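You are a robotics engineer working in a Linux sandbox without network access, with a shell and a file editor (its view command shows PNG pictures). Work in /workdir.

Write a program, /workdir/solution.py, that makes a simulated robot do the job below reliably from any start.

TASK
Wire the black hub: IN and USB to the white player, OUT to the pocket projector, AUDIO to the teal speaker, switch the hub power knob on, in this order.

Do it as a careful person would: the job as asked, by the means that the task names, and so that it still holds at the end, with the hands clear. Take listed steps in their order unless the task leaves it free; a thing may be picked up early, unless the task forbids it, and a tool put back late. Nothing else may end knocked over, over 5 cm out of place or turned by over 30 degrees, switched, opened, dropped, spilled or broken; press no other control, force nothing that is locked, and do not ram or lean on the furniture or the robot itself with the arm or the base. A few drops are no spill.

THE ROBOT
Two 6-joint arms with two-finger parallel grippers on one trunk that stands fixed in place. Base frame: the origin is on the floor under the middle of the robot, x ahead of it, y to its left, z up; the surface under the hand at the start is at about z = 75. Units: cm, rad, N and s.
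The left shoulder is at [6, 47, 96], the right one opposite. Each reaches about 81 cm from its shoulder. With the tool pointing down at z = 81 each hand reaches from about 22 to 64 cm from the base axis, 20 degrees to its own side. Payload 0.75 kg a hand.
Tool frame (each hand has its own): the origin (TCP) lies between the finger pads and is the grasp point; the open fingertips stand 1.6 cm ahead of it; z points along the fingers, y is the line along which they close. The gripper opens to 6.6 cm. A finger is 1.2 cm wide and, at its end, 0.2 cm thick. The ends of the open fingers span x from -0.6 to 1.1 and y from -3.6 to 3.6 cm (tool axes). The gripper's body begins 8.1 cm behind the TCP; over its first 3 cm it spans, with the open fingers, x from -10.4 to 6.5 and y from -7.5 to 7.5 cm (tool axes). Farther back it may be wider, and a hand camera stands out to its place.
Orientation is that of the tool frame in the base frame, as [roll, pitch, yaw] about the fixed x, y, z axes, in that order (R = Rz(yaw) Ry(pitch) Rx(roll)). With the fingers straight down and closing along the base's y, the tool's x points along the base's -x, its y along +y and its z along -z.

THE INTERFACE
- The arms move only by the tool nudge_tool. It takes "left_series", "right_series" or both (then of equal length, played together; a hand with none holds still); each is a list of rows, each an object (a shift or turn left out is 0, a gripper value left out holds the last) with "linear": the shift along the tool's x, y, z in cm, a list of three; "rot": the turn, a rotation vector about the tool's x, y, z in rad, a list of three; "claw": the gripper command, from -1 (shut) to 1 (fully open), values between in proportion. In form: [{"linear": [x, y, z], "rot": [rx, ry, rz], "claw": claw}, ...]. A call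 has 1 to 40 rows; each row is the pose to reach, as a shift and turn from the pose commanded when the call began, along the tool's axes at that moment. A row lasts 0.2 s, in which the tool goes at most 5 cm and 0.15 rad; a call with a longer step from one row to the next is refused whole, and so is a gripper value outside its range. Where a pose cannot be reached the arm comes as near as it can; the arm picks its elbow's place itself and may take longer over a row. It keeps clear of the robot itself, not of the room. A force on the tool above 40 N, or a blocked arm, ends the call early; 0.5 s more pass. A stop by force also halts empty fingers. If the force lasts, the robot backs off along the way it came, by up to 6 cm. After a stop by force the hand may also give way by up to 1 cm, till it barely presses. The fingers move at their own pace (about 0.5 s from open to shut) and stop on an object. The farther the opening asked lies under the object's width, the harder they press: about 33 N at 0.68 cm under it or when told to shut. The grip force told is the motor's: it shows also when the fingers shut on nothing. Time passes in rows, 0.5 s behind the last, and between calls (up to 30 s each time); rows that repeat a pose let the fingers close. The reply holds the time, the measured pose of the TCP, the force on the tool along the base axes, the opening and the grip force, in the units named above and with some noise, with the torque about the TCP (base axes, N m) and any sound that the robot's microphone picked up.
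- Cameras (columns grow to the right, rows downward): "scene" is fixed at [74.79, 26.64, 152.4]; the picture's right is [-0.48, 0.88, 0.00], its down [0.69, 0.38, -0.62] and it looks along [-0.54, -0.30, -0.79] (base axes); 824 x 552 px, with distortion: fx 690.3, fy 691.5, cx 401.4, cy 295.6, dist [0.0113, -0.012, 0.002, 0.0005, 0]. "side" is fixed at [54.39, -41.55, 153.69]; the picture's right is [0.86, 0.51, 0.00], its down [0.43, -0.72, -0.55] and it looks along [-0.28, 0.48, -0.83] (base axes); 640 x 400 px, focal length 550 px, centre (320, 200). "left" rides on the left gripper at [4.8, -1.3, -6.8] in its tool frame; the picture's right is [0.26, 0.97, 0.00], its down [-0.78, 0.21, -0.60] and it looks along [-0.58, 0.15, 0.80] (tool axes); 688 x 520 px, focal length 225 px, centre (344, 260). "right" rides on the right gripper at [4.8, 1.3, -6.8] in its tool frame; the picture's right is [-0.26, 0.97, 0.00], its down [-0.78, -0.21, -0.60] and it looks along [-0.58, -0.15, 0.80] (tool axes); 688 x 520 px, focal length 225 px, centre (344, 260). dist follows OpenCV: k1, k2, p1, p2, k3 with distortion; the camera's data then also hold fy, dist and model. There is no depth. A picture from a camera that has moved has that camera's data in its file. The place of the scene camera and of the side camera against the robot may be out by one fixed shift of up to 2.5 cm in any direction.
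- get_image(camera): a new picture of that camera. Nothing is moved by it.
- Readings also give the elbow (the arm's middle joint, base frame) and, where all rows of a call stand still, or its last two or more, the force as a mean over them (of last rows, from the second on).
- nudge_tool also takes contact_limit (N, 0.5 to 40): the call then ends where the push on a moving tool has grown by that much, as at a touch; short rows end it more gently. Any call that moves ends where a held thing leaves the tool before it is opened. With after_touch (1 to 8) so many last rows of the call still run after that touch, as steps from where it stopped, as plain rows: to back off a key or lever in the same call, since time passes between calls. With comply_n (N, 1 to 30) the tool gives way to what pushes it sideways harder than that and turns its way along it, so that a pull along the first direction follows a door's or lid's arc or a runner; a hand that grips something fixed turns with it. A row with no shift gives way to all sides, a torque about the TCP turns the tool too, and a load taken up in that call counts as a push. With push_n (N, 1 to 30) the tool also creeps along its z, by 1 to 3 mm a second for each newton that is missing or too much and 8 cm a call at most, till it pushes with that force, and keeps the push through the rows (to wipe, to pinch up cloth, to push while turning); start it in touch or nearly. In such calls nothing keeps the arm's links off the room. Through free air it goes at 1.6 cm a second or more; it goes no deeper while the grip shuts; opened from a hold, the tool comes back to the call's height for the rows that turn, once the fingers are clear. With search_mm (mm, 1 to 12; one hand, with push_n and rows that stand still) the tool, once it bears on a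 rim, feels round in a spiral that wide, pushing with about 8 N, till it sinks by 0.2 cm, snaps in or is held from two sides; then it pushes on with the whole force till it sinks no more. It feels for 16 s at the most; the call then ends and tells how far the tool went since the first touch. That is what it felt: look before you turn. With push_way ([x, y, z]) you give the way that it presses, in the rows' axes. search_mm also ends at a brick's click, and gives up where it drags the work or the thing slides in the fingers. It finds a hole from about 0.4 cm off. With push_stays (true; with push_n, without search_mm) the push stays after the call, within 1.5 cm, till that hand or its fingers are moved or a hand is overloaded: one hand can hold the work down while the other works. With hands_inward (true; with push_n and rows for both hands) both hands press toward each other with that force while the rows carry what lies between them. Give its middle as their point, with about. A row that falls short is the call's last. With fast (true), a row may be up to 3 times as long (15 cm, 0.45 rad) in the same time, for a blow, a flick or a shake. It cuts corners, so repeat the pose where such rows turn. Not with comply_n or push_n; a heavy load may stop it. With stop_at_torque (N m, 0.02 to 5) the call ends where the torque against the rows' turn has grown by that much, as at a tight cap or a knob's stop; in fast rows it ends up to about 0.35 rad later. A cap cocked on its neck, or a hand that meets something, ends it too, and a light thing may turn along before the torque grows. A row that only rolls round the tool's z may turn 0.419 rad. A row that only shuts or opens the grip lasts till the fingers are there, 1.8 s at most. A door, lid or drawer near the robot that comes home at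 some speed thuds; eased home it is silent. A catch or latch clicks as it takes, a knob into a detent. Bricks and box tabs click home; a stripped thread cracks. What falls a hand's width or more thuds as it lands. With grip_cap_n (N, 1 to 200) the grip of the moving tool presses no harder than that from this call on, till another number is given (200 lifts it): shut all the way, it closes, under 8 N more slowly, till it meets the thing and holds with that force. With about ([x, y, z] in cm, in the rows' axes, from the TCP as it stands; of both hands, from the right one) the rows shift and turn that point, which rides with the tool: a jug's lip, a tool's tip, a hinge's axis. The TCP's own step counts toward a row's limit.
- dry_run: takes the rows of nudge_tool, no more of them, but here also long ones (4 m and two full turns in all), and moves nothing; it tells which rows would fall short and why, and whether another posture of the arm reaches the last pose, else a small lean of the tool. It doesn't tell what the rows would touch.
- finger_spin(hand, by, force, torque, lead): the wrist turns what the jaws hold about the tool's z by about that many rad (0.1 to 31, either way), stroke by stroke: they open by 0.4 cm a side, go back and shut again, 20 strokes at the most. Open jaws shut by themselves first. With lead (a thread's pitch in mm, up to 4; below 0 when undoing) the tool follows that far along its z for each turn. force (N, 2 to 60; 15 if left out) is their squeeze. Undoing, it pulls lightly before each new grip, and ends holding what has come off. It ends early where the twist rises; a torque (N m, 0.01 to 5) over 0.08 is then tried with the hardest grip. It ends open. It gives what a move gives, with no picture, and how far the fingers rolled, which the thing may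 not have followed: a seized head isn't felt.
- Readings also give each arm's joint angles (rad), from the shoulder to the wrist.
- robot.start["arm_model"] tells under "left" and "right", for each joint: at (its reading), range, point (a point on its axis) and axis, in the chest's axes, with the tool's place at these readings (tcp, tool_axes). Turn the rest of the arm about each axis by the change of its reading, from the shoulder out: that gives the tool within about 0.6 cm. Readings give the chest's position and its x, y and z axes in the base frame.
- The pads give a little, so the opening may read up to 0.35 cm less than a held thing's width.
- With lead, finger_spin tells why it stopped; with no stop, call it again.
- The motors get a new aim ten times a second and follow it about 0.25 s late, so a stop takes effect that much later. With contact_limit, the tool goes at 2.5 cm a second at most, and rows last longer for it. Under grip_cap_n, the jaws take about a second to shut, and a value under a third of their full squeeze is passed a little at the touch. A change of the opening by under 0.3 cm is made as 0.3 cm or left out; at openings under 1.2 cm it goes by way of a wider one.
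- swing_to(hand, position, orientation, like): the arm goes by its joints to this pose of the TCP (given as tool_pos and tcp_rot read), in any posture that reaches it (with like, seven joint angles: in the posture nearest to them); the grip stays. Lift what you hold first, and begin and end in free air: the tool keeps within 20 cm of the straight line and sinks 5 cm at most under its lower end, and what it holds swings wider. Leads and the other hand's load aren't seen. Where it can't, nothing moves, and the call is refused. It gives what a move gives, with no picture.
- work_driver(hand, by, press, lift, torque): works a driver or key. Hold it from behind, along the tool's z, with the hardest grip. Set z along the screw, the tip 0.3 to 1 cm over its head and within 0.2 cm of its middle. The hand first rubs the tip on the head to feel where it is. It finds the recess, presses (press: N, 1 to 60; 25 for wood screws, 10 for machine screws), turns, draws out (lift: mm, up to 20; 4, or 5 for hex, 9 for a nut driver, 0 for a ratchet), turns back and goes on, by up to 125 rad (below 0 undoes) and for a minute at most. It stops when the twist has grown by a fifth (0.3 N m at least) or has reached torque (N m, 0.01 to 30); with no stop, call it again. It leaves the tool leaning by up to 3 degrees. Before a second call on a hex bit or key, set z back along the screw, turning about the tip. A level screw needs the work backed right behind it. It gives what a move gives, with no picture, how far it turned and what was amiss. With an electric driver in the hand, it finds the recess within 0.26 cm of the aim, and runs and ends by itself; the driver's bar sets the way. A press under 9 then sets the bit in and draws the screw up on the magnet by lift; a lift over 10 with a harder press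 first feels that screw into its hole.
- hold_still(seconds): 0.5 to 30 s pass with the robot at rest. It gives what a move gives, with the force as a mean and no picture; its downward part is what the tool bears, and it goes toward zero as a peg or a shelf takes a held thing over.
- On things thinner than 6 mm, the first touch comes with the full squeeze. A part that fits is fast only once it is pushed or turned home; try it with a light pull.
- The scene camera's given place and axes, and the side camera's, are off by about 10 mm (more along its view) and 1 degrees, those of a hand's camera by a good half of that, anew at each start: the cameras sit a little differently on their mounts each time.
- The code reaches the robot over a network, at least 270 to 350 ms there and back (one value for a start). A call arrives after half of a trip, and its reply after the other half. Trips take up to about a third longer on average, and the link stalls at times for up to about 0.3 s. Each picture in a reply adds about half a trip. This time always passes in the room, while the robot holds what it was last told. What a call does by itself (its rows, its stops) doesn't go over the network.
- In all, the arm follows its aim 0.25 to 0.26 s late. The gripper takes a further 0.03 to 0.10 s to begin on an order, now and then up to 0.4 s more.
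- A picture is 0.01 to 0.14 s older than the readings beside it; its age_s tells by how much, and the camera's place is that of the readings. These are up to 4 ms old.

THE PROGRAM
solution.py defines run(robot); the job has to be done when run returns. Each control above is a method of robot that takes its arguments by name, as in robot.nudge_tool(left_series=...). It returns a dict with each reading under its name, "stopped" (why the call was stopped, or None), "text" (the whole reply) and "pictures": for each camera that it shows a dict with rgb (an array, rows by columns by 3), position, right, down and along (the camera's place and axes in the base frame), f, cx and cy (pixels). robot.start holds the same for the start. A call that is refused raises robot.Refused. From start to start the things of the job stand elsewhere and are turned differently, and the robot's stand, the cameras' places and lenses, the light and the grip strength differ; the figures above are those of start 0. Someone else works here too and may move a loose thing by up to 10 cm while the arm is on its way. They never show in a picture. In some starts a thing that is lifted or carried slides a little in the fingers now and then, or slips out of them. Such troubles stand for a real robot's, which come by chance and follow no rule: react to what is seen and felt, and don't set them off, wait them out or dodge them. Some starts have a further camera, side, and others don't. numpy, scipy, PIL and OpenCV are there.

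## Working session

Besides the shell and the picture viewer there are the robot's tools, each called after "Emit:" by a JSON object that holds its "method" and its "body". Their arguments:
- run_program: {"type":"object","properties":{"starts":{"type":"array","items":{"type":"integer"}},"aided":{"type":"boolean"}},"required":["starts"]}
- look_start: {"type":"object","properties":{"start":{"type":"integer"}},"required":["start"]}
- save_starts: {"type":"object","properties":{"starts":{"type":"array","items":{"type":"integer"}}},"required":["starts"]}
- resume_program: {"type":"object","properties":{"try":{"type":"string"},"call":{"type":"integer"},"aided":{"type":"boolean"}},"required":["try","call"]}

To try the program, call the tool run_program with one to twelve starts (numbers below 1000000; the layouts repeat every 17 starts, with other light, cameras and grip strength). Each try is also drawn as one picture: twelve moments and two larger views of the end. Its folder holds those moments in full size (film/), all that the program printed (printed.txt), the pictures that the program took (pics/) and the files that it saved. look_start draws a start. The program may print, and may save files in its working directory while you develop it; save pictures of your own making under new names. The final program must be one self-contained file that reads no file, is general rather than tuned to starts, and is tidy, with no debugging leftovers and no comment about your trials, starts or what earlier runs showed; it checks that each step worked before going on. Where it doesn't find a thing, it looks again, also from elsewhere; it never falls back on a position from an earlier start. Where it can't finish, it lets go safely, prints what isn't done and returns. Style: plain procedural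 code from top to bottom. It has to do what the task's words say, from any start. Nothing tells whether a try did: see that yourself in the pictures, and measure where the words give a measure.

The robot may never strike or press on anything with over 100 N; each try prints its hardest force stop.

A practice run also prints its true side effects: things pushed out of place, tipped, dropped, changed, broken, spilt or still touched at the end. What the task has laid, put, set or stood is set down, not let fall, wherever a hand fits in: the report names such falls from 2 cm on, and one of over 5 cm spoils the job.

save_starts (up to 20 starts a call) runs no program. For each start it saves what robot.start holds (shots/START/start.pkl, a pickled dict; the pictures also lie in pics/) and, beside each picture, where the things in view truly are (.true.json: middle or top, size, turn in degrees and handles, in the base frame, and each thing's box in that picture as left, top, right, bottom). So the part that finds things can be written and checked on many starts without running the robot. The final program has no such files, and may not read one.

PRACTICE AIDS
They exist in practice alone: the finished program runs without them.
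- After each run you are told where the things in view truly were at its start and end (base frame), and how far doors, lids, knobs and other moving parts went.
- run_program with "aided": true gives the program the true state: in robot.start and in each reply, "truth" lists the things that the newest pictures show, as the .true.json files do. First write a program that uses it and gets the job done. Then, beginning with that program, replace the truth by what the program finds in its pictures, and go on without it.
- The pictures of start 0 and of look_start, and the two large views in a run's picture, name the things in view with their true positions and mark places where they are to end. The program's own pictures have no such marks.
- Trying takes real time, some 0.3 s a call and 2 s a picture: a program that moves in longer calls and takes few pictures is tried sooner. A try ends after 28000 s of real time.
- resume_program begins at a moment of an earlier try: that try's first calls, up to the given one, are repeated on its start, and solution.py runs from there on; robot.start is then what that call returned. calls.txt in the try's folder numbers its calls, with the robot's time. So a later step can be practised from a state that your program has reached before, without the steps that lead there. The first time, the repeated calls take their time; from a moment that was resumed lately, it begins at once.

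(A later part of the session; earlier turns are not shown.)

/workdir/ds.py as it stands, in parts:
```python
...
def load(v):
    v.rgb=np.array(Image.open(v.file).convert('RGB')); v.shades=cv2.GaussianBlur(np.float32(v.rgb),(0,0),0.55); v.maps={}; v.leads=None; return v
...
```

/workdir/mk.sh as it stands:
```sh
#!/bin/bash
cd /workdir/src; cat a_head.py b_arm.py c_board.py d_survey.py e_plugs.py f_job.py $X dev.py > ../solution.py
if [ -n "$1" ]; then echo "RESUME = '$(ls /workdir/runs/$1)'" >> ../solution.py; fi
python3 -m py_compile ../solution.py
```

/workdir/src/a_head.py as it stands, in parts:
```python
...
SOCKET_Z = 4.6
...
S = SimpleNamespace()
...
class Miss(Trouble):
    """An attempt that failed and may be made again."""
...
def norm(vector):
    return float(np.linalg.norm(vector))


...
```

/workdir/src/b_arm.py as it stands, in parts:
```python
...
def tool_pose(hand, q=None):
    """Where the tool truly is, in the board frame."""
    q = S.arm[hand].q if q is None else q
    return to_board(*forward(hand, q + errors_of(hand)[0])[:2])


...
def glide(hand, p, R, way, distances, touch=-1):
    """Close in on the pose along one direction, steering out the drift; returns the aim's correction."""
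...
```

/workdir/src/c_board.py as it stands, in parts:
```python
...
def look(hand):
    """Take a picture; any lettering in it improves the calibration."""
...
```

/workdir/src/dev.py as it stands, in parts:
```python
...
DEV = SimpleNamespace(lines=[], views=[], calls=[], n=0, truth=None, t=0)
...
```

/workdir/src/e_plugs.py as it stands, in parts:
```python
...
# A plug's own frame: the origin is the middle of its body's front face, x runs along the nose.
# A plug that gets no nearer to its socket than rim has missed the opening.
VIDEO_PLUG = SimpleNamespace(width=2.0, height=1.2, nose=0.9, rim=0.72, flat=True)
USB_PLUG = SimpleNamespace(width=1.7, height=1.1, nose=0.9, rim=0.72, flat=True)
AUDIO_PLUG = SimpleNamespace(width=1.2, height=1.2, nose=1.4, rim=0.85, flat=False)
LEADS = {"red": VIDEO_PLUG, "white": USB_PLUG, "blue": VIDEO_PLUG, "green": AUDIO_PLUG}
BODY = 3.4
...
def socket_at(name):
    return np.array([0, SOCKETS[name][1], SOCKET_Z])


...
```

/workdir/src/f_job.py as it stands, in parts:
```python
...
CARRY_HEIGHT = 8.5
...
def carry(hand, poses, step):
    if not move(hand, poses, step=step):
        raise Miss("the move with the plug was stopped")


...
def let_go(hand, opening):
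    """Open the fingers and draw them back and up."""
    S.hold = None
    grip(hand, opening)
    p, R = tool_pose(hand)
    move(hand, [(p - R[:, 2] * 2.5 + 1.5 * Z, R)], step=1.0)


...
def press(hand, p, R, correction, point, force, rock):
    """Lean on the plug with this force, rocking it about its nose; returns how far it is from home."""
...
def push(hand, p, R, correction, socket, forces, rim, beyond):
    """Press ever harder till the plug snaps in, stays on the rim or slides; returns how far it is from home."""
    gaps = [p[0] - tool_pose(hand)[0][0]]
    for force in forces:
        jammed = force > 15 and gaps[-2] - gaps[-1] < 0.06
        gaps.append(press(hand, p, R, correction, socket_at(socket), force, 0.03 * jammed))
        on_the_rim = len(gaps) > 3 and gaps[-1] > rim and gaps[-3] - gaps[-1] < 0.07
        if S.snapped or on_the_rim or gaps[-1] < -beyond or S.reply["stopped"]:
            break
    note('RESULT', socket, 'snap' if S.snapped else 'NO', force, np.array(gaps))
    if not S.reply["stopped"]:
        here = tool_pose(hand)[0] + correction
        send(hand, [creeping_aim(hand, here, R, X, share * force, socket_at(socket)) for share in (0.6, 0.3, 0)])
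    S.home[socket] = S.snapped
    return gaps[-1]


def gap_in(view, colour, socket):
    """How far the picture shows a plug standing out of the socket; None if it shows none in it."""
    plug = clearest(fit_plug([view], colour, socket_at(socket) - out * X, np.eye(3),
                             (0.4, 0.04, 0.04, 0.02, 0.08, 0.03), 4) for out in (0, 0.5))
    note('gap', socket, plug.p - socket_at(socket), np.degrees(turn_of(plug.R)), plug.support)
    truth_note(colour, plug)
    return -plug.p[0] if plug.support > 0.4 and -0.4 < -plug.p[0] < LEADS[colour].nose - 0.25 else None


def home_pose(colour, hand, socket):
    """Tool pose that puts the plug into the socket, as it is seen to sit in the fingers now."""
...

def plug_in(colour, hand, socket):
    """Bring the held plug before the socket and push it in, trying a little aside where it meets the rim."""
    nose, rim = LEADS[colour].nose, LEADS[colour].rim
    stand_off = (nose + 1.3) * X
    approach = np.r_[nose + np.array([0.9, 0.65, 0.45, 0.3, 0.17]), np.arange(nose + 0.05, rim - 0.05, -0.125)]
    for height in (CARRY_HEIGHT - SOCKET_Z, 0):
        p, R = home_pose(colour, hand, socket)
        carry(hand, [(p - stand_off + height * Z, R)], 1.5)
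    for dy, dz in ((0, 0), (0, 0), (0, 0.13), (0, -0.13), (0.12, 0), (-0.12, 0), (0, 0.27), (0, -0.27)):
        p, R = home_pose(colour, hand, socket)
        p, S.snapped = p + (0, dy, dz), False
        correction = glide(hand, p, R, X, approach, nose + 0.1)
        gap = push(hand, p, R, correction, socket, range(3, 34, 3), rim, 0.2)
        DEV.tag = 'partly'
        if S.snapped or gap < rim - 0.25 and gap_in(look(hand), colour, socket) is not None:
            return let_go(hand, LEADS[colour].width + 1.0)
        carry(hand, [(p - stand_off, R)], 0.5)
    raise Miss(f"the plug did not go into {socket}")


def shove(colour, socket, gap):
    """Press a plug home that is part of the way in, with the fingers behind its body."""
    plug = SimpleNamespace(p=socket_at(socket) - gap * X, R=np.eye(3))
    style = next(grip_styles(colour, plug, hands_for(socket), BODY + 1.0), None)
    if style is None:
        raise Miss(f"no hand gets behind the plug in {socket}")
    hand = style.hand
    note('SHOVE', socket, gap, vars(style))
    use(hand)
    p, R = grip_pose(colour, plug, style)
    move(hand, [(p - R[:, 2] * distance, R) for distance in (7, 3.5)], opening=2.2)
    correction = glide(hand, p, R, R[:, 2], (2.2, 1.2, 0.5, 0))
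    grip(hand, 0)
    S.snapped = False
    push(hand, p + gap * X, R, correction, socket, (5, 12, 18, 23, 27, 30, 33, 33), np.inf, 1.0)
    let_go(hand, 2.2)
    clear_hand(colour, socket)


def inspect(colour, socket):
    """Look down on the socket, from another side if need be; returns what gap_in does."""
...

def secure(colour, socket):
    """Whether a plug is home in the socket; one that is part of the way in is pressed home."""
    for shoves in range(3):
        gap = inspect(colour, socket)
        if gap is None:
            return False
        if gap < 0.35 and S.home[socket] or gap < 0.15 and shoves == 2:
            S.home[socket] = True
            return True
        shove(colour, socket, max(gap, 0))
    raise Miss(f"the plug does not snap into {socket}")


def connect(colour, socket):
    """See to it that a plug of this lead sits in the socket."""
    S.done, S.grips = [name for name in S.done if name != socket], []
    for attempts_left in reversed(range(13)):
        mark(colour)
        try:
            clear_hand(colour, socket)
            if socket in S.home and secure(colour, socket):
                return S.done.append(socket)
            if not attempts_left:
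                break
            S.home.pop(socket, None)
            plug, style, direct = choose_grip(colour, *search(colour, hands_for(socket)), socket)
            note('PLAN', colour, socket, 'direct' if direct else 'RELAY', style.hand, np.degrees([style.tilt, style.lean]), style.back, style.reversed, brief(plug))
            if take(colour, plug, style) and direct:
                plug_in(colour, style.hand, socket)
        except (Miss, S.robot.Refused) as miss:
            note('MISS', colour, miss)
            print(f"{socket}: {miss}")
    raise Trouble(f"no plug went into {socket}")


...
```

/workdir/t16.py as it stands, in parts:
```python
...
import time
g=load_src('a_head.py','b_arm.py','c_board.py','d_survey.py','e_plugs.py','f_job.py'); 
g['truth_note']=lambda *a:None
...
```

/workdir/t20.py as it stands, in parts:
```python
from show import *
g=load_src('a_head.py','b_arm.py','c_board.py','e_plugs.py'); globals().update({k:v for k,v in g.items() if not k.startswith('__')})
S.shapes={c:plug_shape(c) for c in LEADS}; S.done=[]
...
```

```bash
cd /workdir && for s in 103 106 108 109 110 112 113 114 115 118; do awk '/PLAN green speaker/{f=1} f' runs/015_start$s/notes.txt | grep -E "gripped|RESULT" | sed -E 's/.*(fit.*)/\1/' | cut -c1-150 | head -2 | sed "s/^/$s /"; done; python3 - <<'EOF'
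import pickle, numpy as np
for s in (106, 109, 114, 103, 108):
    D = pickle.load(open('/workdir/runs/015_start%d/dev.pkl' % s, 'rb'))
    knob = [u for u in D['start']['truth'] if 'knob' in u['name']][0]['centre']
    for v in D['views']:
        if v['tag'] == 'held' and v.get('colour') == 'green' and v['tool'][0][1] < -25 and v['tool'][0][2] < 8:
            p, R = v['tool']; h = v['hold']; pp = p + R @ h['p']; RR = R @ h['R']
            c = pp + RR[:, 0] * (1.4 - 4.4) / 2
            ts = [np.array(t['centre']) - [knob[0] - 5.25, knob[1], 75] for t in v['truth'] if t['name'] == 'green audio plug']
            t = min(ts, key=lambda t: np.linalg.norm(t - c))
            ray = c - v['p']
            print(s, v['n'], 'true-est', (t - c).round(2), 'ray', (ray / np.linalg.norm(ray)).round(2), 'axis', RR[:, 0].round(3))
EOF
```

```text
103 fit [-1.42 0.12 2.25] [-0.02 -0.06 -0.15] 0.86 || est-true [0.28 -0.07 0] yaw -88 tilt 90
103 394 636s RESULT speaker AUDIO snap 24 [1.24 1.21 1.08 0.92 0.63 0.5 0.43 0.37 -0.42]
106 fit [-1.44 -0.04 2.06] [0.03 -0.02 0.18] 0.83 || est-true [0.22 0.05 -0] yaw 268 tilt 90
106 391 636s RESULT speaker AUDIO NO 9 [1.39 1.4 1.4 1.4]
108 fit [-0.88 0.01 1.87] [0.02 -0.09 -0.48] 0.88 || est-true [0.21 -0.02 0] yaw -81 tilt 90
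108 377 600s RESULT speaker AUDIO snap 18 [0.8 0.69 0.6 0.51 0.37 0.32 -0.07]
109 fit [-1.52 -0.09 2.4] [0.02 -1.3 -1.38] 0.92 || est-true [0.25 0.39 0.29] yaw -85 tilt 90
109 358 582s RESULT speaker AUDIO NO 9 [1.72 1.75 1.75 1.73]
110 fit [-1.22 0.1 2.09] [-0 -0.07 -0.44] 0.77 || est-true [0.16 -0.06 0] yaw -83 tilt 90
110 379 599s RESULT speaker AUDIO snap 30 [1.28 1.25 1.09 0.8 0.63 0.51 0.36 0.23 0.15 0.13 -0.96]
112 fit [-1.43 0.07 2.05] [0.02 -0.14 -0.53] 0.90 || est-true [0.27 -0.07 0] yaw -84 tilt 90
112 387 627s RESULT speaker AUDIO snap 27 [1.2 0.97 0.91 0.75 0.61 0.52 0.48 -0.01 -0.04 -0.95]
113 fit [-0.83 0.09 2.6] [-0.12 3.08 -3.01] 0.83 || est-true [0.34 0.14 0.12] yaw 261 tilt 90
113 377 605s RESULT speaker AUDIO NO 21 [1.16 1.08 1.07 0.94 0.75 0.64 0.46 -0.87]
114 fit [-1.03 0.03 1.95] [0.01 -0.42 0.21] 0.79 || est-true [0.23 0.14 0.24] yaw 127 tilt 90
114 375 588s RESULT speaker AUDIO NO 9 [1.52 1.54 1.52 1.53]
115 fit [-1.14 -0 2.12] [-0.01 -0.27 -0.58] 0.83 || est-true [0.33 0.1 0.12] yaw 266 tilt 90
115 426 692s RESULT speaker AUDIO snap 21 [1.36 1.35 1.15 0.89 0.7 0.59 0.56 0]
118 fit [-0.84 0.04 1.99] [0.03 -0.12 -0.65] 0.92 || est-true [0.07 -0.03 0] yaw -83 tilt 90
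118 405 675s RESULT speaker AUDIO snap 24 [1.21 1.05 0.91 0.68 0.57 0.47 0.41 0.38 -0.4]
106 377 true-est [ 0.1   0.06 -0.12] ray [ 0.79 -0.09 -0.61] axis [ 1.     0.002 -0.021]
106 394 true-est [ 0.16 -0.   -0.16] ray [ 0.79 -0.09 -0.61] axis [ 1.     0.007 -0.026]
106 411 true-est [ 0.11  0.03 -0.11] ray [ 0.79 -0.09 -0.61] axis [ 1.     0.006 -0.027]
109 344 true-est [ 0.48 -0.04 -0.28] ray [ 0.82 -0.04 -0.57] axis [ 1.     0.009 -0.013]
109 361 true-est [ 0.47 -0.03 -0.26] ray [ 0.81 -0.04 -0.58] axis [ 1.     0.005 -0.024]
109 378 true-est [ 0.37  0.06 -0.21] ray [ 0.81 -0.05 -0.58] axis [ 1.     0.001 -0.029]
114 361 true-est [ 0.21 -0.04 -0.19] ray [ 0.75 -0.14 -0.65] axis [ 1.     0.007 -0.004]
114 378 true-est [ 0.19 -0.07 -0.18] ray [ 0.74 -0.14 -0.66] axis [ 1.     0.001 -0.011]
114 395 true-est [ 0.17 -0.09 -0.22] ray [ 0.74 -0.14 -0.66] axis [ 1.     0.008 -0.02 ]
103 375 true-est [ 0.04 -0.03 -0.  ] ray [ 0.82 -0.11 -0.57] axis [ 1.     0.015 -0.015]
108 360 true-est [0.04 0.03 0.02] ray [ 0.75 -0.11 -0.65] axis [ 1.    0.01 -0.01]
```

```bash
cd /workdir && cat > ed.py <<'EOF'
def sub(path, a, b):
    path = '/workdir/src/' + path
    s = open(path).read(); assert s.count(a) == 1, (path, a, s.count(a)); open(path, 'w').write(s.replace(a, b))
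EOF
python3 - <<'EOF'
from ed import sub
sub('e_plugs.py', '''# A plug that gets no nearer to its socket than rim has missed the opening.
VIDEO_PLUG = SimpleNamespace(width=2.0, height=1.2, nose=0.9, rim=0.72, flat=True)
USB_PLUG = SimpleNamespace(width=1.7, height=1.1, nose=0.9, rim=0.72, flat=True)
AUDIO_PLUG = SimpleNamespace(width=1.2, height=1.2, nose=1.4, rim=0.85, flat=False)
''', '''# One that gets no nearer to its socket than rim has missed the opening; one that is home lies at x = sunk.
VIDEO_PLUG = SimpleNamespace(width=2.0, height=1.2, nose=0.9, rim=0.72, sunk=0.0, flat=True)
USB_PLUG = SimpleNamespace(width=1.7, height=1.1, nose=0.9, rim=0.72, sunk=0.0, flat=True)
AUDIO_PLUG = SimpleNamespace(width=1.2, height=1.2, nose=1.4, rim=0.85, sunk=0.06, flat=False)
''')
sub('f_job.py', '''    """Press ever harder till the plug snaps in, stays on the rim or slides; returns how far it is from home."""
    gaps = [p[0] - tool_pose(hand)[0][0]]
    for force in forces:
        jammed = force > 15 and gaps[-2] - gaps[-1] < 0.06
        gaps.append(press(hand, p, R, correction, socket_at(socket), force, 0.03 * jammed))
        on_the_rim = len(gaps) > 3 and gaps[-1] > rim and gaps[-3] - gaps[-1] < 0.07
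        if S.snapped or on_the_rim or gaps[-1] < -beyond or S.reply["stopped"]:
            break
''', '''    """Press ever harder, once more after the snap, unless the plug stays on the rim or slides; returns the gap."""
    gaps, S.snapped = [p[0] - tool_pose(hand)[0][0]], False
    for force in forces:
        last, jammed = S.snapped, force > 15 and gaps[-2] - gaps[-1] < 0.06 and not S.snapped
        gaps.append(press(hand, p, R, correction, socket_at(socket), force, 0.03 * jammed))
        on_the_rim = len(gaps) > 3 and gaps[-1] > rim and gaps[-3] - gaps[-1] < 0.07
        if last or on_the_rim or gaps[-1] < -beyond or S.reply["stopped"]:
            break
''')
EOF
grep -n "snapped" src/*.py
```

```text
src/b_arm.py:138:    S.snapped = S.snapped or "snap" in reply["text"]
src/f_job.py:341:    gaps, S.snapped = [p[0] - tool_pose(hand)[0][0]], False
src/f_job.py:343:        last, jammed = S.snapped, force > 15 and gaps[-2] - gaps[-1] < 0.06 and not S.snapped
src/f_job.py:348:    note('RESULT', socket, 'snap' if S.snapped else 'NO', force, np.array(gaps))
src/f_job.py:352:    S.home[socket] = S.snapped
src/f_job.py:384:        p, S.snapped = p + (0, dy, dz), False
src/f_job.py:388:        if S.snapped or gap < rim - 0.25 and gap_in(look(hand), colour, socket) is not None:
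src/f_job.py:407:    S.snapped = False
src/f_job.py:538:    S.done, S.home, S.hold, S.working, S.snapped = [], {}, None, "left", False
```

```bash
cd /workdir && python3 - <<'EOF'
from ed import sub
sub('f_job.py', '''    gaps, S.snapped = [p[0] - tool_pose(hand)[0][0]], False
    for force in forces:
        last, jammed = S.snapped, force > 15 and gaps[-2] - gaps[-1] < 0.06 and not S.snapped
''', '''    gaps = [p[0] - tool_pose(hand)[0][0]]
    for force in forces:
        last = S.snapped
        jammed = force > 15 and gaps[-2] - gaps[-1] < 0.06 and not (last or S.home[socket])
''')
sub('f_job.py', '''    S.home[socket] = S.snapped
    return gaps[-1]''', '''    S.home[socket] |= S.snapped
    return gaps[-1]''')
sub('f_job.py', '''    return -plug.p[0] if plug.support > 0.4 and -0.4 < -plug.p[0] < LEADS[colour].nose - 0.25 else None
''', '''    gap = LEADS[colour].sunk - plug.p[0]
    return gap if plug.support > 0.4 and -0.4 < gap < LEADS[colour].nose - 0.25 else None
''')
s = open('/workdir/src/f_job.py').read()
old = s[s.index('def plug_in('):s.index('def shove(')]
sub('f_job.py', old, '''def plug_in(colour, hand, socket):
    """Bring the held plug before the socket and push it in, trying a little aside where it meets the rim."""
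    lead, rise = LEADS[colour], 0
    stand_off = (lead.nose + 1.3) * X
    approach = lead.nose + np.r_[0.9, 0.65, 0.45, 0.3, 0.17, np.arange(0.05, lead.rim - lead.nose - 0.05, -0.125)]
    for height in (CARRY_HEIGHT - SOCKET_Z, 0):
        p, R = home_pose(colour, hand, socket)
        carry(hand, [(p - stand_off + height * Z, R)], 1.5)
    for dy, dz in ((0, 0), (0, 0), (0, 0.13), (0, -0.13), (0.12, 0), (-0.12, 0), (0, 0.27), (0, -0.27)):
        p, R = home_pose(colour, hand, socket)
        p = p + (0, dy, dz + rise)
        S.snapped = S.home[socket] = False
        correction = glide(hand, p, R, X, approach, lead.nose + 0.1)
        gap = push(hand, p, R, correction, socket, range(3, 34, 3), lead.rim, 0.2)
        DEV.tag = 'partly'
        if S.snapped or gap < lead.rim - 0.25 and gap_in(look(hand), colour, socket) is not None:
            return let_go(hand, lead.width + 1.0)
        # A nose that meets the face early lies farther along the camera's line of sight than it seemed, so also lower.
        rise = 0.7 * np.clip(gap + lead.sunk - lead.nose, 0, 0.5)
        carry(hand, [(p - stand_off, R)], 0.5)
    raise Miss(f"the plug did not go into {socket}")


''')
sub('f_job.py', '''    """Press a plug home that is part of the way in, with the fingers behind its body."""
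''', '''    """Press a plug home that stands out of its socket, with the fingers behind its body."""
''')
sub('f_job.py', '''    S.snapped = False
    push(hand, p + gap * X, R, correction, socket, (5, 12, 18, 23, 27, 30, 33, 33), np.inf, 1.0)
''', '''    S.snapped = False
    forces = (5, 12, 18, 23) if S.home[socket] and gap < 0.17 else (5, 12, 18, 23, 27, 30, 33, 33)
    push(hand, p + gap * X, R, correction, socket, forces, np.inf, 1.0)
''')
s = open('/workdir/src/f_job.py').read()
old = s[s.index('def secure('):s.index('def connect(')]
sub('f_job.py', old, '''def secure(colour, socket):
    """Whether a plug is home in the socket; one that stands out or has not snapped in is pressed home."""
    for _ in range(3):
        gap = inspect(colour, socket)
        if gap is None:
            return False
        pressed_hard = S.shoves > 1
        S.home[socket] = S.home[socket] and gap < 0.35 or pressed_hard and gap < 0.15
        if S.home[socket] and (gap < 0.1 + 0.04 * S.shoves or pressed_hard):
            return True
        S.shoves += 1
        shove(colour, socket, max(gap, 0))
    raise Miss(f"the plug does not snap into {socket}")


''')
sub('f_job.py', '''    S.done, S.grips = [name for name in S.done if name != socket], []
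''', '''    S.done, S.grips, S.shoves = [name for name in S.done if name != socket], [], 0
''')
sub('f_job.py', '''            S.home.pop(socket, None)
''', '''            S.home.pop(socket, None)
            S.shoves = 0
''')
sub('f_job.py', '''    S.done, S.grips, S.shoves = [name for name in S.done if name != socket], [], 0
''', '''    S.done, S.grips, S.shoves = [name for name in S.done if name != socket], [], 0
''')
EOF
sed -i 's/    note(.gap., socket, plug.p - socket_at(socket), np.degrees/    note("gap", socket, plug.p - socket_at(socket) - LEADS[colour].sunk * X, np.degrees/' src/f_job.py; grep -n '"gap"' src/f_job.py; ./mk.sh && echo built
```

```text
361:    note("gap", socket, plug.p - socket_at(socket) - LEADS[colour].sunk * X, np.degrees(turn_of(plug.R)), plug.support)
built
```

Emit:
{"method": "run_program", "body": {"starts": [221,223,224,226,230,235,236,225,229,231,233,234], "aided": true}}

```text
start 221: the program ran to its end; ended at 680 s after 412 calls; force stops 0; side effects: none; picture: runs/017_start221/film.png
truly, at the start (base frame, cm): red video lead middle [35.3, 9.6, 75.3]; red video plug middle [42.0, 20.7, 75.6], turned -22.0 degrees; red video plug middle [38.1, 22.3, 75.6], turned -22.0 degrees; white power lead middle [25.7, 12.5, 75.2]; white power plug middle [32.2, 23.8, 75.5], turned -21.0 degrees; white power plug middle [28.2, 25.3, 75.5], turned -21.0 degrees; blue video lead middle [40.1, -4.0, 75.3]; blue video plug middle [43.2, -16.7, 75.6], turned -176.0 degrees; blue video plug middle [39.0, -17.0, 75.6], turned -176.0 degrees; green audio lead middle [26.8, -8.6, 75.3]; green audio plug middle [33.5, -20.1, 75.6], turned -159.0 degrees; green audio plug middle [29.6, -21.6, 75.6], turned -159.0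 degrees; hub power knob middle [52.0, 4.0, 82.0], turned to 0.0 degrees (shut 0.0, open 90.0); video lead plug middle [62.0, -7.0, 75.5], turned 0.0 degrees
truly, at the end (base frame, cm): red video lead middle [33.8, 13.9, 78.1]; red video plug middle [45.0, 20.3, 79.6], turned -90.0 degrees; red video plug middle [45.0, 6.5, 79.6], turned -90.0 degrees; white power lead middle [33.7, 17.3, 77.6]; white power plug middle [45.0, 25.7, 79.6], turned -90.0 degrees; white power plug middle [45.0, 11.5, 79.6], turned -89.0 degrees; blue video lead middle [34.5, -6.4, 77.5]; blue video plug middle [45.0, -13.5, 79.6], turned -91.0 degrees; blue video plug middle [45.0, 1.5, 79.6], turned -89.0 degrees; green audio lead middle [35.7, -13.8, 77.5]; green audio plug middle [45.3, -26.5, 79.6], turned -90.0 degrees; green audio plug middle [45.3, -3.5, 79.6], turned -90.0 degrees; hub power knob middle [52.0, 4.0, 82.0], turned to 90.0 degrees (shut 0.0, open 90.0); purple swab tube middle [32.5, 57.5, 78.7], turned -90.0 degrees; blue spray bottle middle [29.5, 63.0, 79.1], turned -90.0 degrees
truly, parts that move: hub power knob turns from 0 (shut) to 90 (open) degrees: 0 at the start, 0 to 90 on the way, 90 at the end
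cpu 37

start 223: the program ran to its end; ended at 745 s after 453 calls; force stops 0; side effects: none; picture: runs/017_start223/film.png
truly, at the start (base frame, cm): red video lead middle [42.6, 2.8, 75.3]; red video plug middle [47.0, 14.9, 75.6], turned -10.0 degrees; red video plug middle [43.0, 15.9, 75.6], turned -11.0 degrees; white power lead middle [38.6, 14.9, 75.3]; white power plug middle [47.4, 24.7, 75.5], turned -27.0 degrees; white power plug middle [43.6, 26.6, 75.5], turned -27.0 degrees; blue video lead middle [43.9, -22.8, 75.4]; blue video plug middle [47.1, -35.3, 75.6], turned -173.0 degrees; blue video plug middle [43.0, -35.8, 75.6], turned -173.0 degrees; green audio lead middle [45.1, -11.5, 76.0]; green audio plug middle [38.2, -22.6, 75.6], turned -29.0 degrees; green audio plug middle [35.0, -18.8, 75.6], turned -64.0 degrees; hub power knob middle [57.0, -1.0, 82.0], turned to 0.0 degrees (shut 0.0, open 90.0)
truly, at the end (base frame, cm): red video lead middle [38.8, 8.2, 77.5]; red video plug middle [50.0, 15.3, 79.6], turned -89.0 degrees; red video plug middle [50.0, 1.6, 79.6], turned -91.0 degrees; white power lead middle [38.8, 14.0, 77.6]; white power plug middle [50.0, 20.7, 79.6], turned -90.0 degrees; white power plug middle [50.0, 6.5, 79.6], turned -91.0 degrees; blue video lead middle [41.0, -14.0, 77.4]; blue video plug middle [50.0, -18.5, 79.6], turned -91.0 degrees; blue video plug middle [50.0, -3.5, 79.6], turned -89.0 degrees; green audio lead middle [39.5, -18.3, 78.3]; green audio plug middle [50.3, -31.5, 79.6], turned 90.0 degrees; green audio plug middle [50.3, -8.5, 79.6], turned 90.0 degrees; hub power knob middle [57.0, -1.0, 82.0], turned to 90.0 degrees (shut 0.0, open 90.0); purple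 swab tube middle [37.5, 52.5, 78.7], turned -90.0 degrees; blue spray bottle middle [34.5, 58.0, 79.1], turned -90.0 degrees; green lens brush middle [37.5, 63.2, 79.4], turned -90.0 degrees
truly, parts that move: hub power knob turns from 0 (shut) to 90 (open) degrees: 0 at the start, 0 to 90 on the way, 90 at the end; focus ring turns from 0 (shut) to 120 (open) degrees: 20 at the start, 20 to 20 on the way, 20 at the end
cpu 38

start 224: the program ran to its end; ended at 770 s after 471 calls; force stops 0; side effects: none; picture: runs/017_start224/film.png
truly, at the start (base frame, cm): red video lead middle [47.1, 10.2, 75.3]; red video plug middle [47.2, 23.2, 75.6], turned 9.0 degrees; red video plug middle [43.1, 22.5, 75.6], turned 9.0 degrees; white power lead middle [31.8, -0.2, 75.3]; white power plug middle [37.1, 11.7, 75.5], turned -15.0 degrees; white power plug middle [33.0, 12.8, 75.5], turned -15.0 degrees; blue video lead middle [43.3, -20.3, 75.4]; blue video plug middle [46.8, -32.7, 75.6], turned -174.0 degrees; blue video plug middle [42.7, -33.3, 75.6], turned -174.0 degrees; green audio lead middle [40.7, -17.6, 75.6]; green audio plug middle [38.0, -30.8, 75.6], turned 164.0 degrees; green audio plug middle [33.6, -28.4, 75.6], turned 159.0 degrees; hub power knob middle [57.0, -1.0, 82.0], turned to 0.0 degrees (shut 0.0, open 90.0)
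truly, at the end (base frame, cm): red video lead middle [39.0, 8.4, 77.4]; red video plug middle [50.0, 15.3, 79.6], turned -90.0 degrees; red video plug middle [50.0, 1.5, 79.6], turned -91.0 degrees; white power lead middle [38.8, 13.6, 77.5]; white power plug middle [50.0, 20.7, 79.6], turned -90.0 degrees; white power plug middle [50.0, 6.5, 79.6], turned -91.0 degrees; blue video lead middle [40.4, -12.8, 77.1]; blue video plug middle [50.0, -18.5, 79.6], turned -90.0 degrees; blue video plug middle [50.0, -3.6, 79.6], turned -89.0 degrees; green audio lead middle [41.0, -19.6, 78.1]; green audio plug middle [50.3, -8.5, 79.6], turned 90.0 degrees; green audio plug middle [50.3, -31.5, 79.6], turned 90.0 degrees; hub power knob middle [57.0, -1.0, 82.0], turned to 90.0 degrees (shut 0.0, open 90.0); purple swab tube middle [37.5, 52.5, 78.7], turned -90.0 degrees; blue spray bottle middle [34.5, 58.0, 79.1], turned -90.0 degrees; green lens brush middle [37.5, 63.2, 79.4], turned -90.0 degrees
truly, parts that move: hub power knob turns from 0 (shut) to 90 (open) degrees: 0 at the start, 0 to 90 on the way, 90 at the end
cpu 41

start 226: the program ran to its end; ended at 752 s after 444 calls; force stops 0; side effects: none; picture: runs/017_start226/film.png
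truly, at the start (base frame, cm): red video lead middle [41.6, 6.4, 78.4]; red video plug middle [41.3, 16.4, 75.6], turned 16.0 degrees; red video plug middle [37.2, 15.3, 75.6], turned 16.0 degrees; white power lead middle [30.2, 18.7, 75.3]; white power plug middle [36.2, 30.2, 75.5], turned -18.0 degrees; white power plug middle [32.2, 31.5, 75.5], turned -18.0 degrees; blue video lead middle [38.6, -16.2, 75.3]; blue video plug middle [41.3, -28.4, 75.6], turned 180.0 degrees; blue video plug middle [37.2, -29.6, 75.6], turned -178.0 degrees; green audio lead middle [37.2, -6.8, 75.4]; green audio plug middle [38.4, -20.0, 75.6], turned 180.0 degrees; green audio plug middle [34.7, -19.6, 75.6], turned 179.0 degrees; hub power knob middle [52.0, 4.0, 82.0], turned to 0.0 degrees (shut 0.0, open 90.0)
truly, at the end (base frame, cm): red video lead middle [35.2, 13.9, 79.3]; red video plug middle [45.0, 6.5, 79.6], turned -90.0 degrees; red video plug middle [45.0, 20.3, 79.6], turned -90.0 degrees; white power lead middle [33.8, 18.6, 77.6]; white power plug middle [45.0, 25.7, 79.6], turned -90.0 degrees; white power plug middle [45.0, 11.5, 79.6], turned -91.0 degrees; blue video lead middle [37.0, -3.3, 77.8]; blue video plug middle [45.0, -13.5, 79.6], turned -91.0 degrees; blue video plug middle [45.0, 1.4, 79.6], turned -88.0 degrees; green audio lead middle [34.0, -13.8, 77.5]; green audio plug middle [45.3, -3.5, 79.6], turned -90.0 degrees; green audio plug middle [45.3, -26.5, 79.5], turned -90.0 degrees; hub power knob middle [52.0, 4.0, 82.0], turned to 90.0 degrees (shut 0.0, open 90.0); purple swab tube middle [32.5, 57.5, 78.7], turned -90.0 degrees; blue spray bottle middle [29.5, 63.0, 79.1], turned -90.0 degrees; green lens brush middle [32.5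, 68.2, 79.4], turned -90.0 degrees
truly, parts that move: hub power knob turns from 0 (shut) to 90 (open) degrees: 0 at the start, 0 to 90 on the way, 90 at the end
cpu 38

start 230: the program ran to its end; ended at 704 s after 432 calls; force stops 0; side effects: none; picture: runs/017_start230/film.png
truly, at the start (base frame, cm): red video lead middle [38.3, 11.4, 75.4]; red video plug middle [42.0, 23.9, 75.6], turned -7.0 degrees; red video plug middle [37.8, 24.4, 75.6], turned -7.0 degrees; white power lead middle [43.5, 24.1, 77.8]; white power plug middle [41.3, 36.6, 75.5], turned 31.0 degrees; white power plug middle [37.7, 34.4, 75.5], turned 31.0 degrees; blue video lead middle [39.8, -2.3, 75.4]; blue video plug middle [40.8, -15.3, 75.6], turned 176.0 degrees; blue video plug middle [36.7, -14.9, 75.6], turned 175.0 degrees; green audio lead middle [29.6, 2.1, 75.3]; green audio plug middle [30.9, -11.1, 75.6], turned 177.0 degrees; green audio plug middle [26.7, -10.8, 75.6], turned 177.0 degrees; hub power knob middle [52.0, 9.0, 82.0], turned to 0.0 degrees (shut 0.0, open 90.0)
truly, at the end (base frame, cm): red video lead middle [35.5, 15.2, 77.7]; red video plug middle [45.0, 25.1, 79.6], turned -86.0 degrees; red video plug middle [45.0, 11.5, 79.6], turned -90.0 degrees; white power lead middle [36.0, 20.3, 77.9]; white power plug middle [45.0, 30.7, 79.6], turned -90.0 degrees; white power plug middle [45.0, 16.5, 79.6], turned -91.0 degrees; blue video lead middle [35.8, 2.4, 77.8]; blue video plug middle [45.0, -8.4, 79.6], turned -92.0 degrees; blue video plug middle [45.0, 6.5, 79.6], turned -90.0 degrees; green audio lead middle [35.8, -9.9, 77.6]; green audio plug middle [45.3, -21.5, 79.6], turned -90.0 degrees; green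 audio plug middle [45.3, 1.5, 79.6], turned -90.0 degrees; hub power knob middle [52.0, 9.0, 82.0], turned to 90.0 degrees (shut 0.0, open 90.0); purple swab tube middle [32.5, 62.5, 78.7], turned -90.0 degrees; blue spray bottle middle [29.5, 68.0, 79.1], turned -90.0 degrees; green lens brush middle [32.5, 73.2, 79.4], turned -90.0 degrees
truly, parts that move: hub power knob turns from 0 (shut) to 90 (open) degrees: 0 at the start, 0 to 90 on the way, 90 at the end
cpu 35

start 235: the program ran to its end; ended at 866 s after 523 calls; force stops 0; side effects: none; picture: runs/017_start235/film.png
truly, at the start (base frame, cm): red video lead middle [46.7, -6.7, 75.4]; red video plug middle [45.5, 6.2, 75.6], turned 18.0 degrees; red video plug middle [40.5, 4.8, 75.6], turned 28.0 degrees; white power lead middle [39.6, 16.1, 75.3]; white power plug middle [45.2, 27.8, 75.5], turned -17.0 degrees; white power plug middle [41.2, 29.0, 75.5], turned -17.0 degrees; blue video lead middle [45.9, -11.3, 75.5]; blue video plug middle [47.2, -24.8, 75.6], turned 166.0 degrees; blue video plug middle [41.0, -23.0, 75.6], turned 178.0 degrees; green audio lead middle [39.9, -25.7, 75.3]; green audio plug middle [47.1, -36.2, 75.6], turned 165.0 degrees; green audio plug middle [43.0, -35.1, 75.6], turned 165.0 degrees; hub power knob middle [57.0, -1.0, 82.0], turned to 0.0 degrees (shut 0.0, open 90.0); video lead plug middle [67.0, -12.0, 75.5], turned 0.0 degrees
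truly, at the end (base frame, cm): red video lead middle [39.2, 4.3, 77.3]; red video plug middle [50.0, 1.5, 79.6], turned -89.0 degrees; red video plug middle [50.0, 15.2, 79.6], turned -88.0 degrees; white power lead middle [38.8, 13.5, 77.6]; white power plug middle [50.0, 20.7, 79.6], turned -90.0 degrees; white power plug middle [50.0, 6.5, 79.6], turned -91.0 degrees; blue video lead middle [41.3, -7.9, 78.0]; blue video plug middle [50.0, -3.5, 79.6], turned -89.0 degrees; blue video plug middle [50.0, -18.5, 79.6], turned -90.0 degrees; green audio lead middle [41.5, -19.9, 77.5]; green audio plug middle [50.3, -31.5, 79.6], turned -90.0 degrees; green audio plug middle [50.3, -8.5, 79.6], turned -90.0 degrees; hub power knob middle [57.0, -1.0, 82.0], turned to 90.0 degrees (shut 0.0, open 90.0); purple swab tube middle [37.5, 52.5, 78.7], turned -90.0 degrees; yellow cloth middle [50.9, 60.7, 76.6], its own corners [[50.9, 70.2, 75.1], [45.9, 62.6, 75.1], [46.4, 54.1, 76.1], [58.3, 64.7, 75.3]], 32% lying open
truly, parts that move: hub power knob turns from 0 (shut) to 90 (open) degrees: 0 at the start, 0 to 90 on the way, 90 at the end; top desk pedestal drawer slides from 0 (shut) to 455 (open) mm: 0 at the start, 0 to 0 on the way, 0 at the end
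player USB: the plug has turned in the fingers
hub OUT: the plug is not where it was
cpu 49

start 236: the program ran to its end; ended at 745 s after 455 calls; force stops 1, the hardest at 40 N; side effects: none; picture: runs/017_start236/film.png
truly, at the start (base frame, cm): red video lead middle [46.9, 6.8, 75.7]; red video plug middle [47.4, 20.4, 75.6], turned 5.0 degrees; red video plug middle [41.4, 18.1, 75.6], turned 10.0 degrees; white power lead middle [45.3, 26.7, 75.3]; white power plug middle [44.0, 39.6, 75.5], turned 15.0 degrees; white power plug middle [40.0, 38.5, 75.5], turned 15.0 degrees; blue video lead middle [47.4, -5.1, 75.3]; blue video plug middle [47.5, -18.0, 75.6], turned 165.0 degrees; blue video plug middle [43.1, -17.5, 75.6], turned 172.0 degrees; green audio lead middle [34.5, -11.2, 75.3]; green audio plug middle [39.0, -23.7, 75.6], turned -169.0 degrees; green audio plug middle [34.9, -24.4, 75.6], turned -169.0 degrees; hub power knob middle [57.0, 9.0, 82.0], turned to 0.0 degrees (shut 0.0, open 90.0)
truly, at the end (base frame, cm): red video lead middle [39.3, 17.5, 77.6]; red video plug middle [50.0, 25.3, 79.6], turned -89.0 degrees; red video plug middle [50.0, 11.6, 79.6], turned -91.0 degrees; white power lead middle [44.3, 20.1, 77.5]; white power plug middle [50.0, 30.7, 79.6], turned -89.0 degrees; white power plug middle [50.0, 16.5, 79.6], turned -91.0 degrees; blue video lead middle [39.6, -1.4, 77.5]; blue video plug middle [50.0, -8.5, 79.6], turned -90.0 degrees; blue video plug middle [50.0, 6.4, 79.6], turned -88.0 degrees; green audio lead middle [40.7, -8.9, 77.4]; green audio plug middle [50.3, -21.5, 79.6], turned -90.0 degrees; green audio plug middle [50.3, 1.5, 79.6], turned -90.0 degrees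; hub power knob middle [57.0, 9.0, 82.0], turned to 90.0 degrees (shut 0.0, open 90.0); purple swab tube middle [37.5, 62.5, 78.7], turned -90.0 degrees; blue spray bottle middle [34.5, 68.0, 79.1], turned -90.0 degrees; green lens brush middle [37.5, 73.2, 79.4], turned -90.0 degrees
truly, parts that move: hub power knob turns from 0 (shut) to 90 (open) degrees: 0 at the start, 0 to 90 on the way, 90 at the end
cpu 39

start 225: the program ran to its end; ended at 769 s after 482 calls; force stops 0; side effects: none; picture: runs/017_start225/film.png
truly, at the start (base frame, cm): red video lead middle [46.5, 5.3, 75.3]; red video plug middle [47.7, 18.2, 75.6], turned 4.0 degrees; red video plug middle [43.5, 17.9, 75.6], turned 4.0 degrees; white power lead middle [39.1, 13.4, 75.3]; white power plug middle [37.9, 26.3, 75.5], turned 15.0 degrees; white power plug middle [33.8, 25.3, 75.5], turned 15.0 degrees; blue video lead middle [45.7, -19.1, 75.3]; blue video plug middle [47.7, -31.9, 75.6], turned 179.0 degrees; blue video plug middle [43.5, -31.9, 75.6], turned 179.0 degrees; green audio lead middle [32.6, -14.0, 75.3]; green audio plug middle [36.2, -26.7, 75.6], turned -174.0 degrees; green audio plug middle [32.0, -27.2, 75.6], turned -174.0 degrees; hub power knob middle [57.0, -1.0, 82.0], turned to 0.0 degrees (shut 0.0, open 90.0)
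truly, at the end (base frame, cm): red video lead middle [37.8, 8.3, 77.3]; red video plug middle [50.0, 1.5, 79.6], turned -91.0 degrees; red video plug middle [50.0, 15.3, 79.6], turned -90.0 degrees; white power lead middle [38.3, 13.3, 77.3]; white power plug middle [50.0, 6.5, 79.6], turned -91.0 degrees; white power plug middle [50.0, 20.7, 79.6], turned -90.0 degrees; blue video lead middle [39.4, -11.6, 77.5]; blue video plug middle [50.0, -18.5, 79.6], turned -91.0 degrees; blue video plug middle [50.0, -3.6, 79.6], turned -89.0 degrees; green audio lead middle [40.6, -18.7, 77.4]; green audio plug middle [50.3, -31.5, 79.6], turned -90.0 degrees; green audio plug middle [50.3, -8.5, 79.6], turned -90.0 degrees; hub power knob middle [57.0, -1.0, 82.0], turned to 90.0 degrees (shut 0.0, open 90.0); purple swab tube middle [37.5, 52.5, 78.7], turned -90.0 degrees; yellow cloth middle [50.9, 60.7, 76.6], its own corners [[50.9, 70.2, 75.1], [45.9, 62.6, 75.1], [46.4, 54.1, 76.1], [58.4, 64.7, 75.3]], 32% lying open
truly, parts that move: hub power knob turns from 0 (shut) to 90 (open) degrees: 0 at the start, 0 to 90 on the way, 90 at the end; top desk pedestal drawer slides from 0 (shut) to 455 (open) mm: 0 at the start, 0 to 0 on the way, 0 at the end
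cpu 37

start 229: the program ran to its end; ended at 456 s after 277 calls; force stops 0; side effects: none; picture: runs/017_start229/film.png
truly, at the start (base frame, cm): red video lead middle [40.6, 17.0, 75.3]; red video plug middle [42.7, 29.8, 75.6], turned 0.0 degrees; red video plug middle [38.5, 29.8, 75.6], turned 0.0 degrees; white power lead middle [33.0, 15.6, 75.3]; white power plug middle [33.6, 28.6, 75.5], turned 7.0 degrees; white power plug middle [29.4, 28.1, 75.5], turned 7.0 degrees; blue video lead middle [41.3, -4.2, 75.3]; blue video plug middle [40.9, -17.2, 75.6], turned 169.0 degrees; blue video plug middle [36.8, -16.4, 75.6], turned 169.0 degrees; green audio lead middle [32.6, -16.4, 75.3]; green audio plug middle [37.1, -29.0, 75.6], turned -174.0 degrees; green audio plug middle [32.9, -29.4, 75.6], turned -174.0 degrees; hub power knob middle [52.0, 4.0, 82.0], turned to 0.0 degrees (shut 0.0, open 90.0); video lead plug middle [62.0, -7.0, 75.5], turned 0.0 degrees
truly, at the end (base frame, cm): red video lead middle [38.4, 10.2, 78.0]; red video plug middle [45.0, 20.3, 79.6], turned -89.0 degrees; red video plug middle [45.0, 6.6, 79.6], turned -91.0 degrees; white power lead middle [33.8, 18.5, 77.6]; white power plug middle [45.0, 25.7, 79.6], turned -90.0 degrees; white power plug middle [45.0, 11.5, 79.6], turned -90.0 degrees; blue video lead middle [34.8, -6.1, 76.9]; blue video plug middle [41.4, -19.7, 75.6], turned -161.0 degrees; blue video plug middle [45.0, 1.5, 79.7], turned -90.0 degrees; green audio lead middle [31.0, -16.6, 75.3]; green audio plug middle [37.0, -28.4, 75.6], turned -167.0 degrees; green audio plug middle [32.9, -29.4, 75.6], turned -173.0 degrees; hub power knob middle [52.0, 4.0, 82.0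], turned to 0.0 degrees (shut 0.0, open 90.0); video lead plug middle [62.0, -7.0, 75.5], turned 0.0 degrees; tin lid middle [68.5, 4.5, 77.0], turned -90.0 degrees; spares tin middle [68.5, 4.5, 76.1], turned -90.0 degrees
truly, parts that move: hub power knob turns from 0 (shut) to 90 (open) degrees: 0 at the start, 0 to 0 on the way, 0 at the end; focus ring turns from 0 (shut) to 120 (open) degrees: 20 at the start, 20 to 20 on the way, 20 at the end
projector VIDEO: row 1 steps farther than a row can; nothing moved
projector VIDEO: row 1 steps farther than a row can; nothing moved
projector VIDEO: row 1 steps farther than a row can; nothing moved
projector VIDEO: row 1 steps farther than a row can; nothing moved
projector VIDEO: row 1 steps farther than a row can; nothing moved
projector VIDEO: row 1 steps farther than a row can; nothing moved
projector VIDEO: row 1 steps farther than a row can; nothing moved
projector VIDEO: row 1 steps farther than a row can; nothing moved
projector VIDEO: row 1 steps farther than a row can; nothing moved
projector VIDEO: row 1 steps farther than a row can; nothing moved
projector VIDEO: row 1 steps farther than a row can; nothing moved
projector VIDEO: row 1 steps farther than a row can; nothing moved
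Stopped: no plug went into projector VIDEO. Not done: projector VIDEO, hub AUDIO, speaker AUDIO, the power knob.
cpu 25

start 231: the program ran to its end; ended at 710 s after 435 calls; force stops 0; side effects: none; picture: runs/017_start231/film.png
truly, at the start (base frame, cm): red video lead middle [41.9, 10.8, 75.3]; red video plug middle [42.3, 23.8, 75.6], turned 8.0 degrees; red video plug middle [38.1, 23.2, 75.6], turned 8.0 degrees; white power lead middle [34.6, 19.5, 75.3]; white power plug middle [35.6, 32.6, 75.5], turned 9.0 degrees; white power plug middle [31.4, 31.9, 75.5], turned 9.0 degrees; blue video lead middle [39.7, -7.0, 75.3]; blue video plug middle [41.2, -20.1, 75.6], turned 166.0 degrees; blue video plug middle [37.1, -19.1, 75.6], turned 166.0 degrees; green audio lead middle [24.6, -9.8, 74.8]; green audio plug middle [31.7, -20.8, 75.6], turned -155.0 degrees; green audio plug middle [27.9, -22.6, 75.6], turned -155.0 degrees; hub power knob middle [52.0, 4.0, 82.0], turned to 0.0 degrees (shut 0.0, open 90.0); cross-head screwdriver middle [72.5, 21.5, 76.1], turned 85.0 degrees; video lead plug middle [62.0, -7.0, 75.5], turned 0.0 degrees; bit stand middle [67.5, 10.0, 75.8], turned -90.0 degrees
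truly, at the end (base frame, cm): red video lead middle [40.0, 9.4, 78.1]; red video plug middle [45.0, 6.5, 79.7], turned -90.0 degrees; red video plug middle [45.0, 20.3, 79.6], turned -90.0 degrees; white power lead middle [33.9, 18.5, 77.7]; white power plug middle [45.0, 25.7, 79.6], turned -90.0 degrees; white power plug middle [45.0, 11.5, 79.6], turned -91.0 degrees; blue video lead middle [34.1, -5.5, 77.3]; blue video plug middle [45.0, -13.5, 79.6], turned -90.0 degrees; blue video plug middle [45.0, 1.5, 79.6], turned -90.0 degrees; green audio lead middle [35.7, -14.8, 77.6]; green audio plug middle [45.3, -26.5, 79.6], turned -90.0 degrees; green audio plug middle [45.3, -3.5, 79.6], turned -89.0 degrees; hub power knob middle [52.0, 4.0, 82.0], turned to 90.0 degrees (shut 0.0, open 90.0); purple swab tube middle [32.5, 57.5, 78.7], turned -90.0 degrees; blue spray bottle middle [29.5, 63.0, 79.1], turned -90.0 degrees; green lens brush middle [32.5, 68.2, 79.4], turned -90.0 degrees
truly, parts that move: hub power knob turns from 0 (shut) to 90 (open) degrees: 0 at the start, 0 to 90 on the way, 90 at the end
cpu 38

start 233: the program ran to its end; ended at 668 s after 412 calls; force stops 0; side effects: none; picture: runs/017_start233/film.png
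truly, at the start (base frame, cm): red video lead middle [42.5, 16.2, 75.3]; red video plug middle [41.9, 29.4, 75.6], turned 17.0 degrees; red video plug middle [37.9, 28.1, 75.6], turned 17.0 degrees; white power lead middle [30.1, 10.7, 75.3]; white power plug middle [33.4, 23.3, 75.5], turned -5.0 degrees; white power plug middle [29.2, 23.6, 75.5], turned -5.0 degrees; blue video lead middle [40.0, -11.3, 75.3]; blue video plug middle [42.7, -24.0, 75.6], turned -178.0 degrees; blue video plug middle [38.5, -24.2, 75.6], turned -178.0 degrees; green audio lead middle [25.2, -11.8, 75.1]; green audio plug middle [32.8, -22.6, 75.6], turned -154.0 degrees; green audio plug middle [29.0, -24.4, 75.6], turned -154.0 degrees; hub power knob middle [52.0, 4.0, 82.0], turned to 0.0 degrees (shut 0.0, open 90.0); video lead plug middle [62.0, -7.0, 75.5], turned 0.0 degrees
truly, at the end (base frame, cm): red video lead middle [32.9, 13.0, 77.4]; red video plug middle [45.0, 6.5, 79.6], turned -90.0 degrees; red video plug middle [45.0, 20.3, 79.6], turned -90.0 degrees; white power lead middle [32.8, 18.6, 77.6]; white power plug middle [45.0, 11.5, 79.6], turned -90.0 degrees; white power plug middle [45.0, 25.7, 79.6], turned -90.0 degrees; blue video lead middle [33.9, -6.0, 77.5]; blue video plug middle [45.0, -13.5, 79.6], turned -91.0 degrees; blue video plug middle [45.0, 1.5, 79.6], turned -90.0 degrees; green audio lead middle [34.8, -15.4, 78.1]; green audio plug middle [45.3, -26.5, 79.6], turned -38.0 degrees; green audio plug middle [45.3, -3.5, 79.6], turned -89.0 degrees; hub power knob middle [52.0, 4.0, 82.0], turned to 90.0 degrees (shut 0.0, open 90.0); purple swab tube middle [32.5, 57.5, 78.7], turned -90.0 degrees
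truly, parts that move: hub power knob turns from 0 (shut) to 90 (open) degrees: 0 at the start, 0 to 90 on the way, 90 at the end
cpu 36

start 234: the program ran to its end; ended at 695 s after 427 calls; force stops 0; side effects: none; picture: runs/017_start234/film.png
truly, at the start (base frame, cm): red video lead middle [39.2, 7.2, 75.3]; red video plug middle [42.7, 19.7, 75.6], turned -6.0 degrees; red video plug middle [38.5, 20.2, 75.6], turned -6.0 degrees; white power lead middle [33.8, 16.6, 75.3]; white power plug middle [39.8, 28.4, 75.5], turned -9.0 degrees; white power plug middle [35.6, 29.0, 75.5], turned -9.0 degrees; blue video lead middle [38.7, -16.3, 75.3]; blue video plug middle [41.8, -28.9, 75.6], turned -176.0 degrees; blue video plug middle [37.6, -29.2, 75.6], turned -176.0 degrees; green audio lead middle [27.5, -13.2, 75.3]; green audio plug middle [30.7, -26.0, 75.6], turned -175.0 degrees; green audio plug middle [26.6, -26.3, 75.6], turned -175.0 degrees; hub power knob middle [52.0, 4.0, 82.0], turned to 0.0 degrees (shut 0.0, open 90.0); video lead plug middle [62.0, -7.1, 75.5], turned 0.0 degrees; cross bit middle [67.5, 10.0, 77.1], turned -90.0 degrees
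truly, at the end (base frame, cm): red video lead middle [33.8, 13.2, 77.5]; red video plug middle [45.0, 20.3, 79.6], turned -90.0 degrees; red video plug middle [45.0, 6.4, 79.6], turned -88.0 degrees; white power lead middle [33.9, 19.0, 77.6]; white power plug middle [45.0, 25.7, 79.7], turned -90.0 degrees; white power plug middle [45.0, 11.5, 79.6], turned -91.0 degrees; blue video lead middle [34.4, -6.7, 77.5]; blue video plug middle [45.0, -13.5, 79.6], turned -90.0 degrees; blue video plug middle [45.0, 1.4, 79.6], turned -88.0 degrees; green audio lead middle [35.6, -13.8, 77.4]; green audio plug middle [45.3, -26.5, 79.6], turned -90.0 degrees; green audio plug middle [45.3, -3.5, 79.6], turned -90.0 degrees; hub power knob middle [52.0, 4.0, 82.0], turned to 90.0 degrees (shut 0.0, open 90.0); purple swab tube middle [32.5, 57.5, 78.7], turned -90.0 degrees; blue spray bottle middle [29.5, 63.0, 79.1], turned -90.0 degrees; green lens brush middle [32.5, 68.2, 79.4], turned -90.0 degrees
truly, parts that move: hub power knob turns from 0 (shut) to 90 (open) degrees: 0 at the start, 0 to 90 on the way, 90 at the end
cpu 35
```

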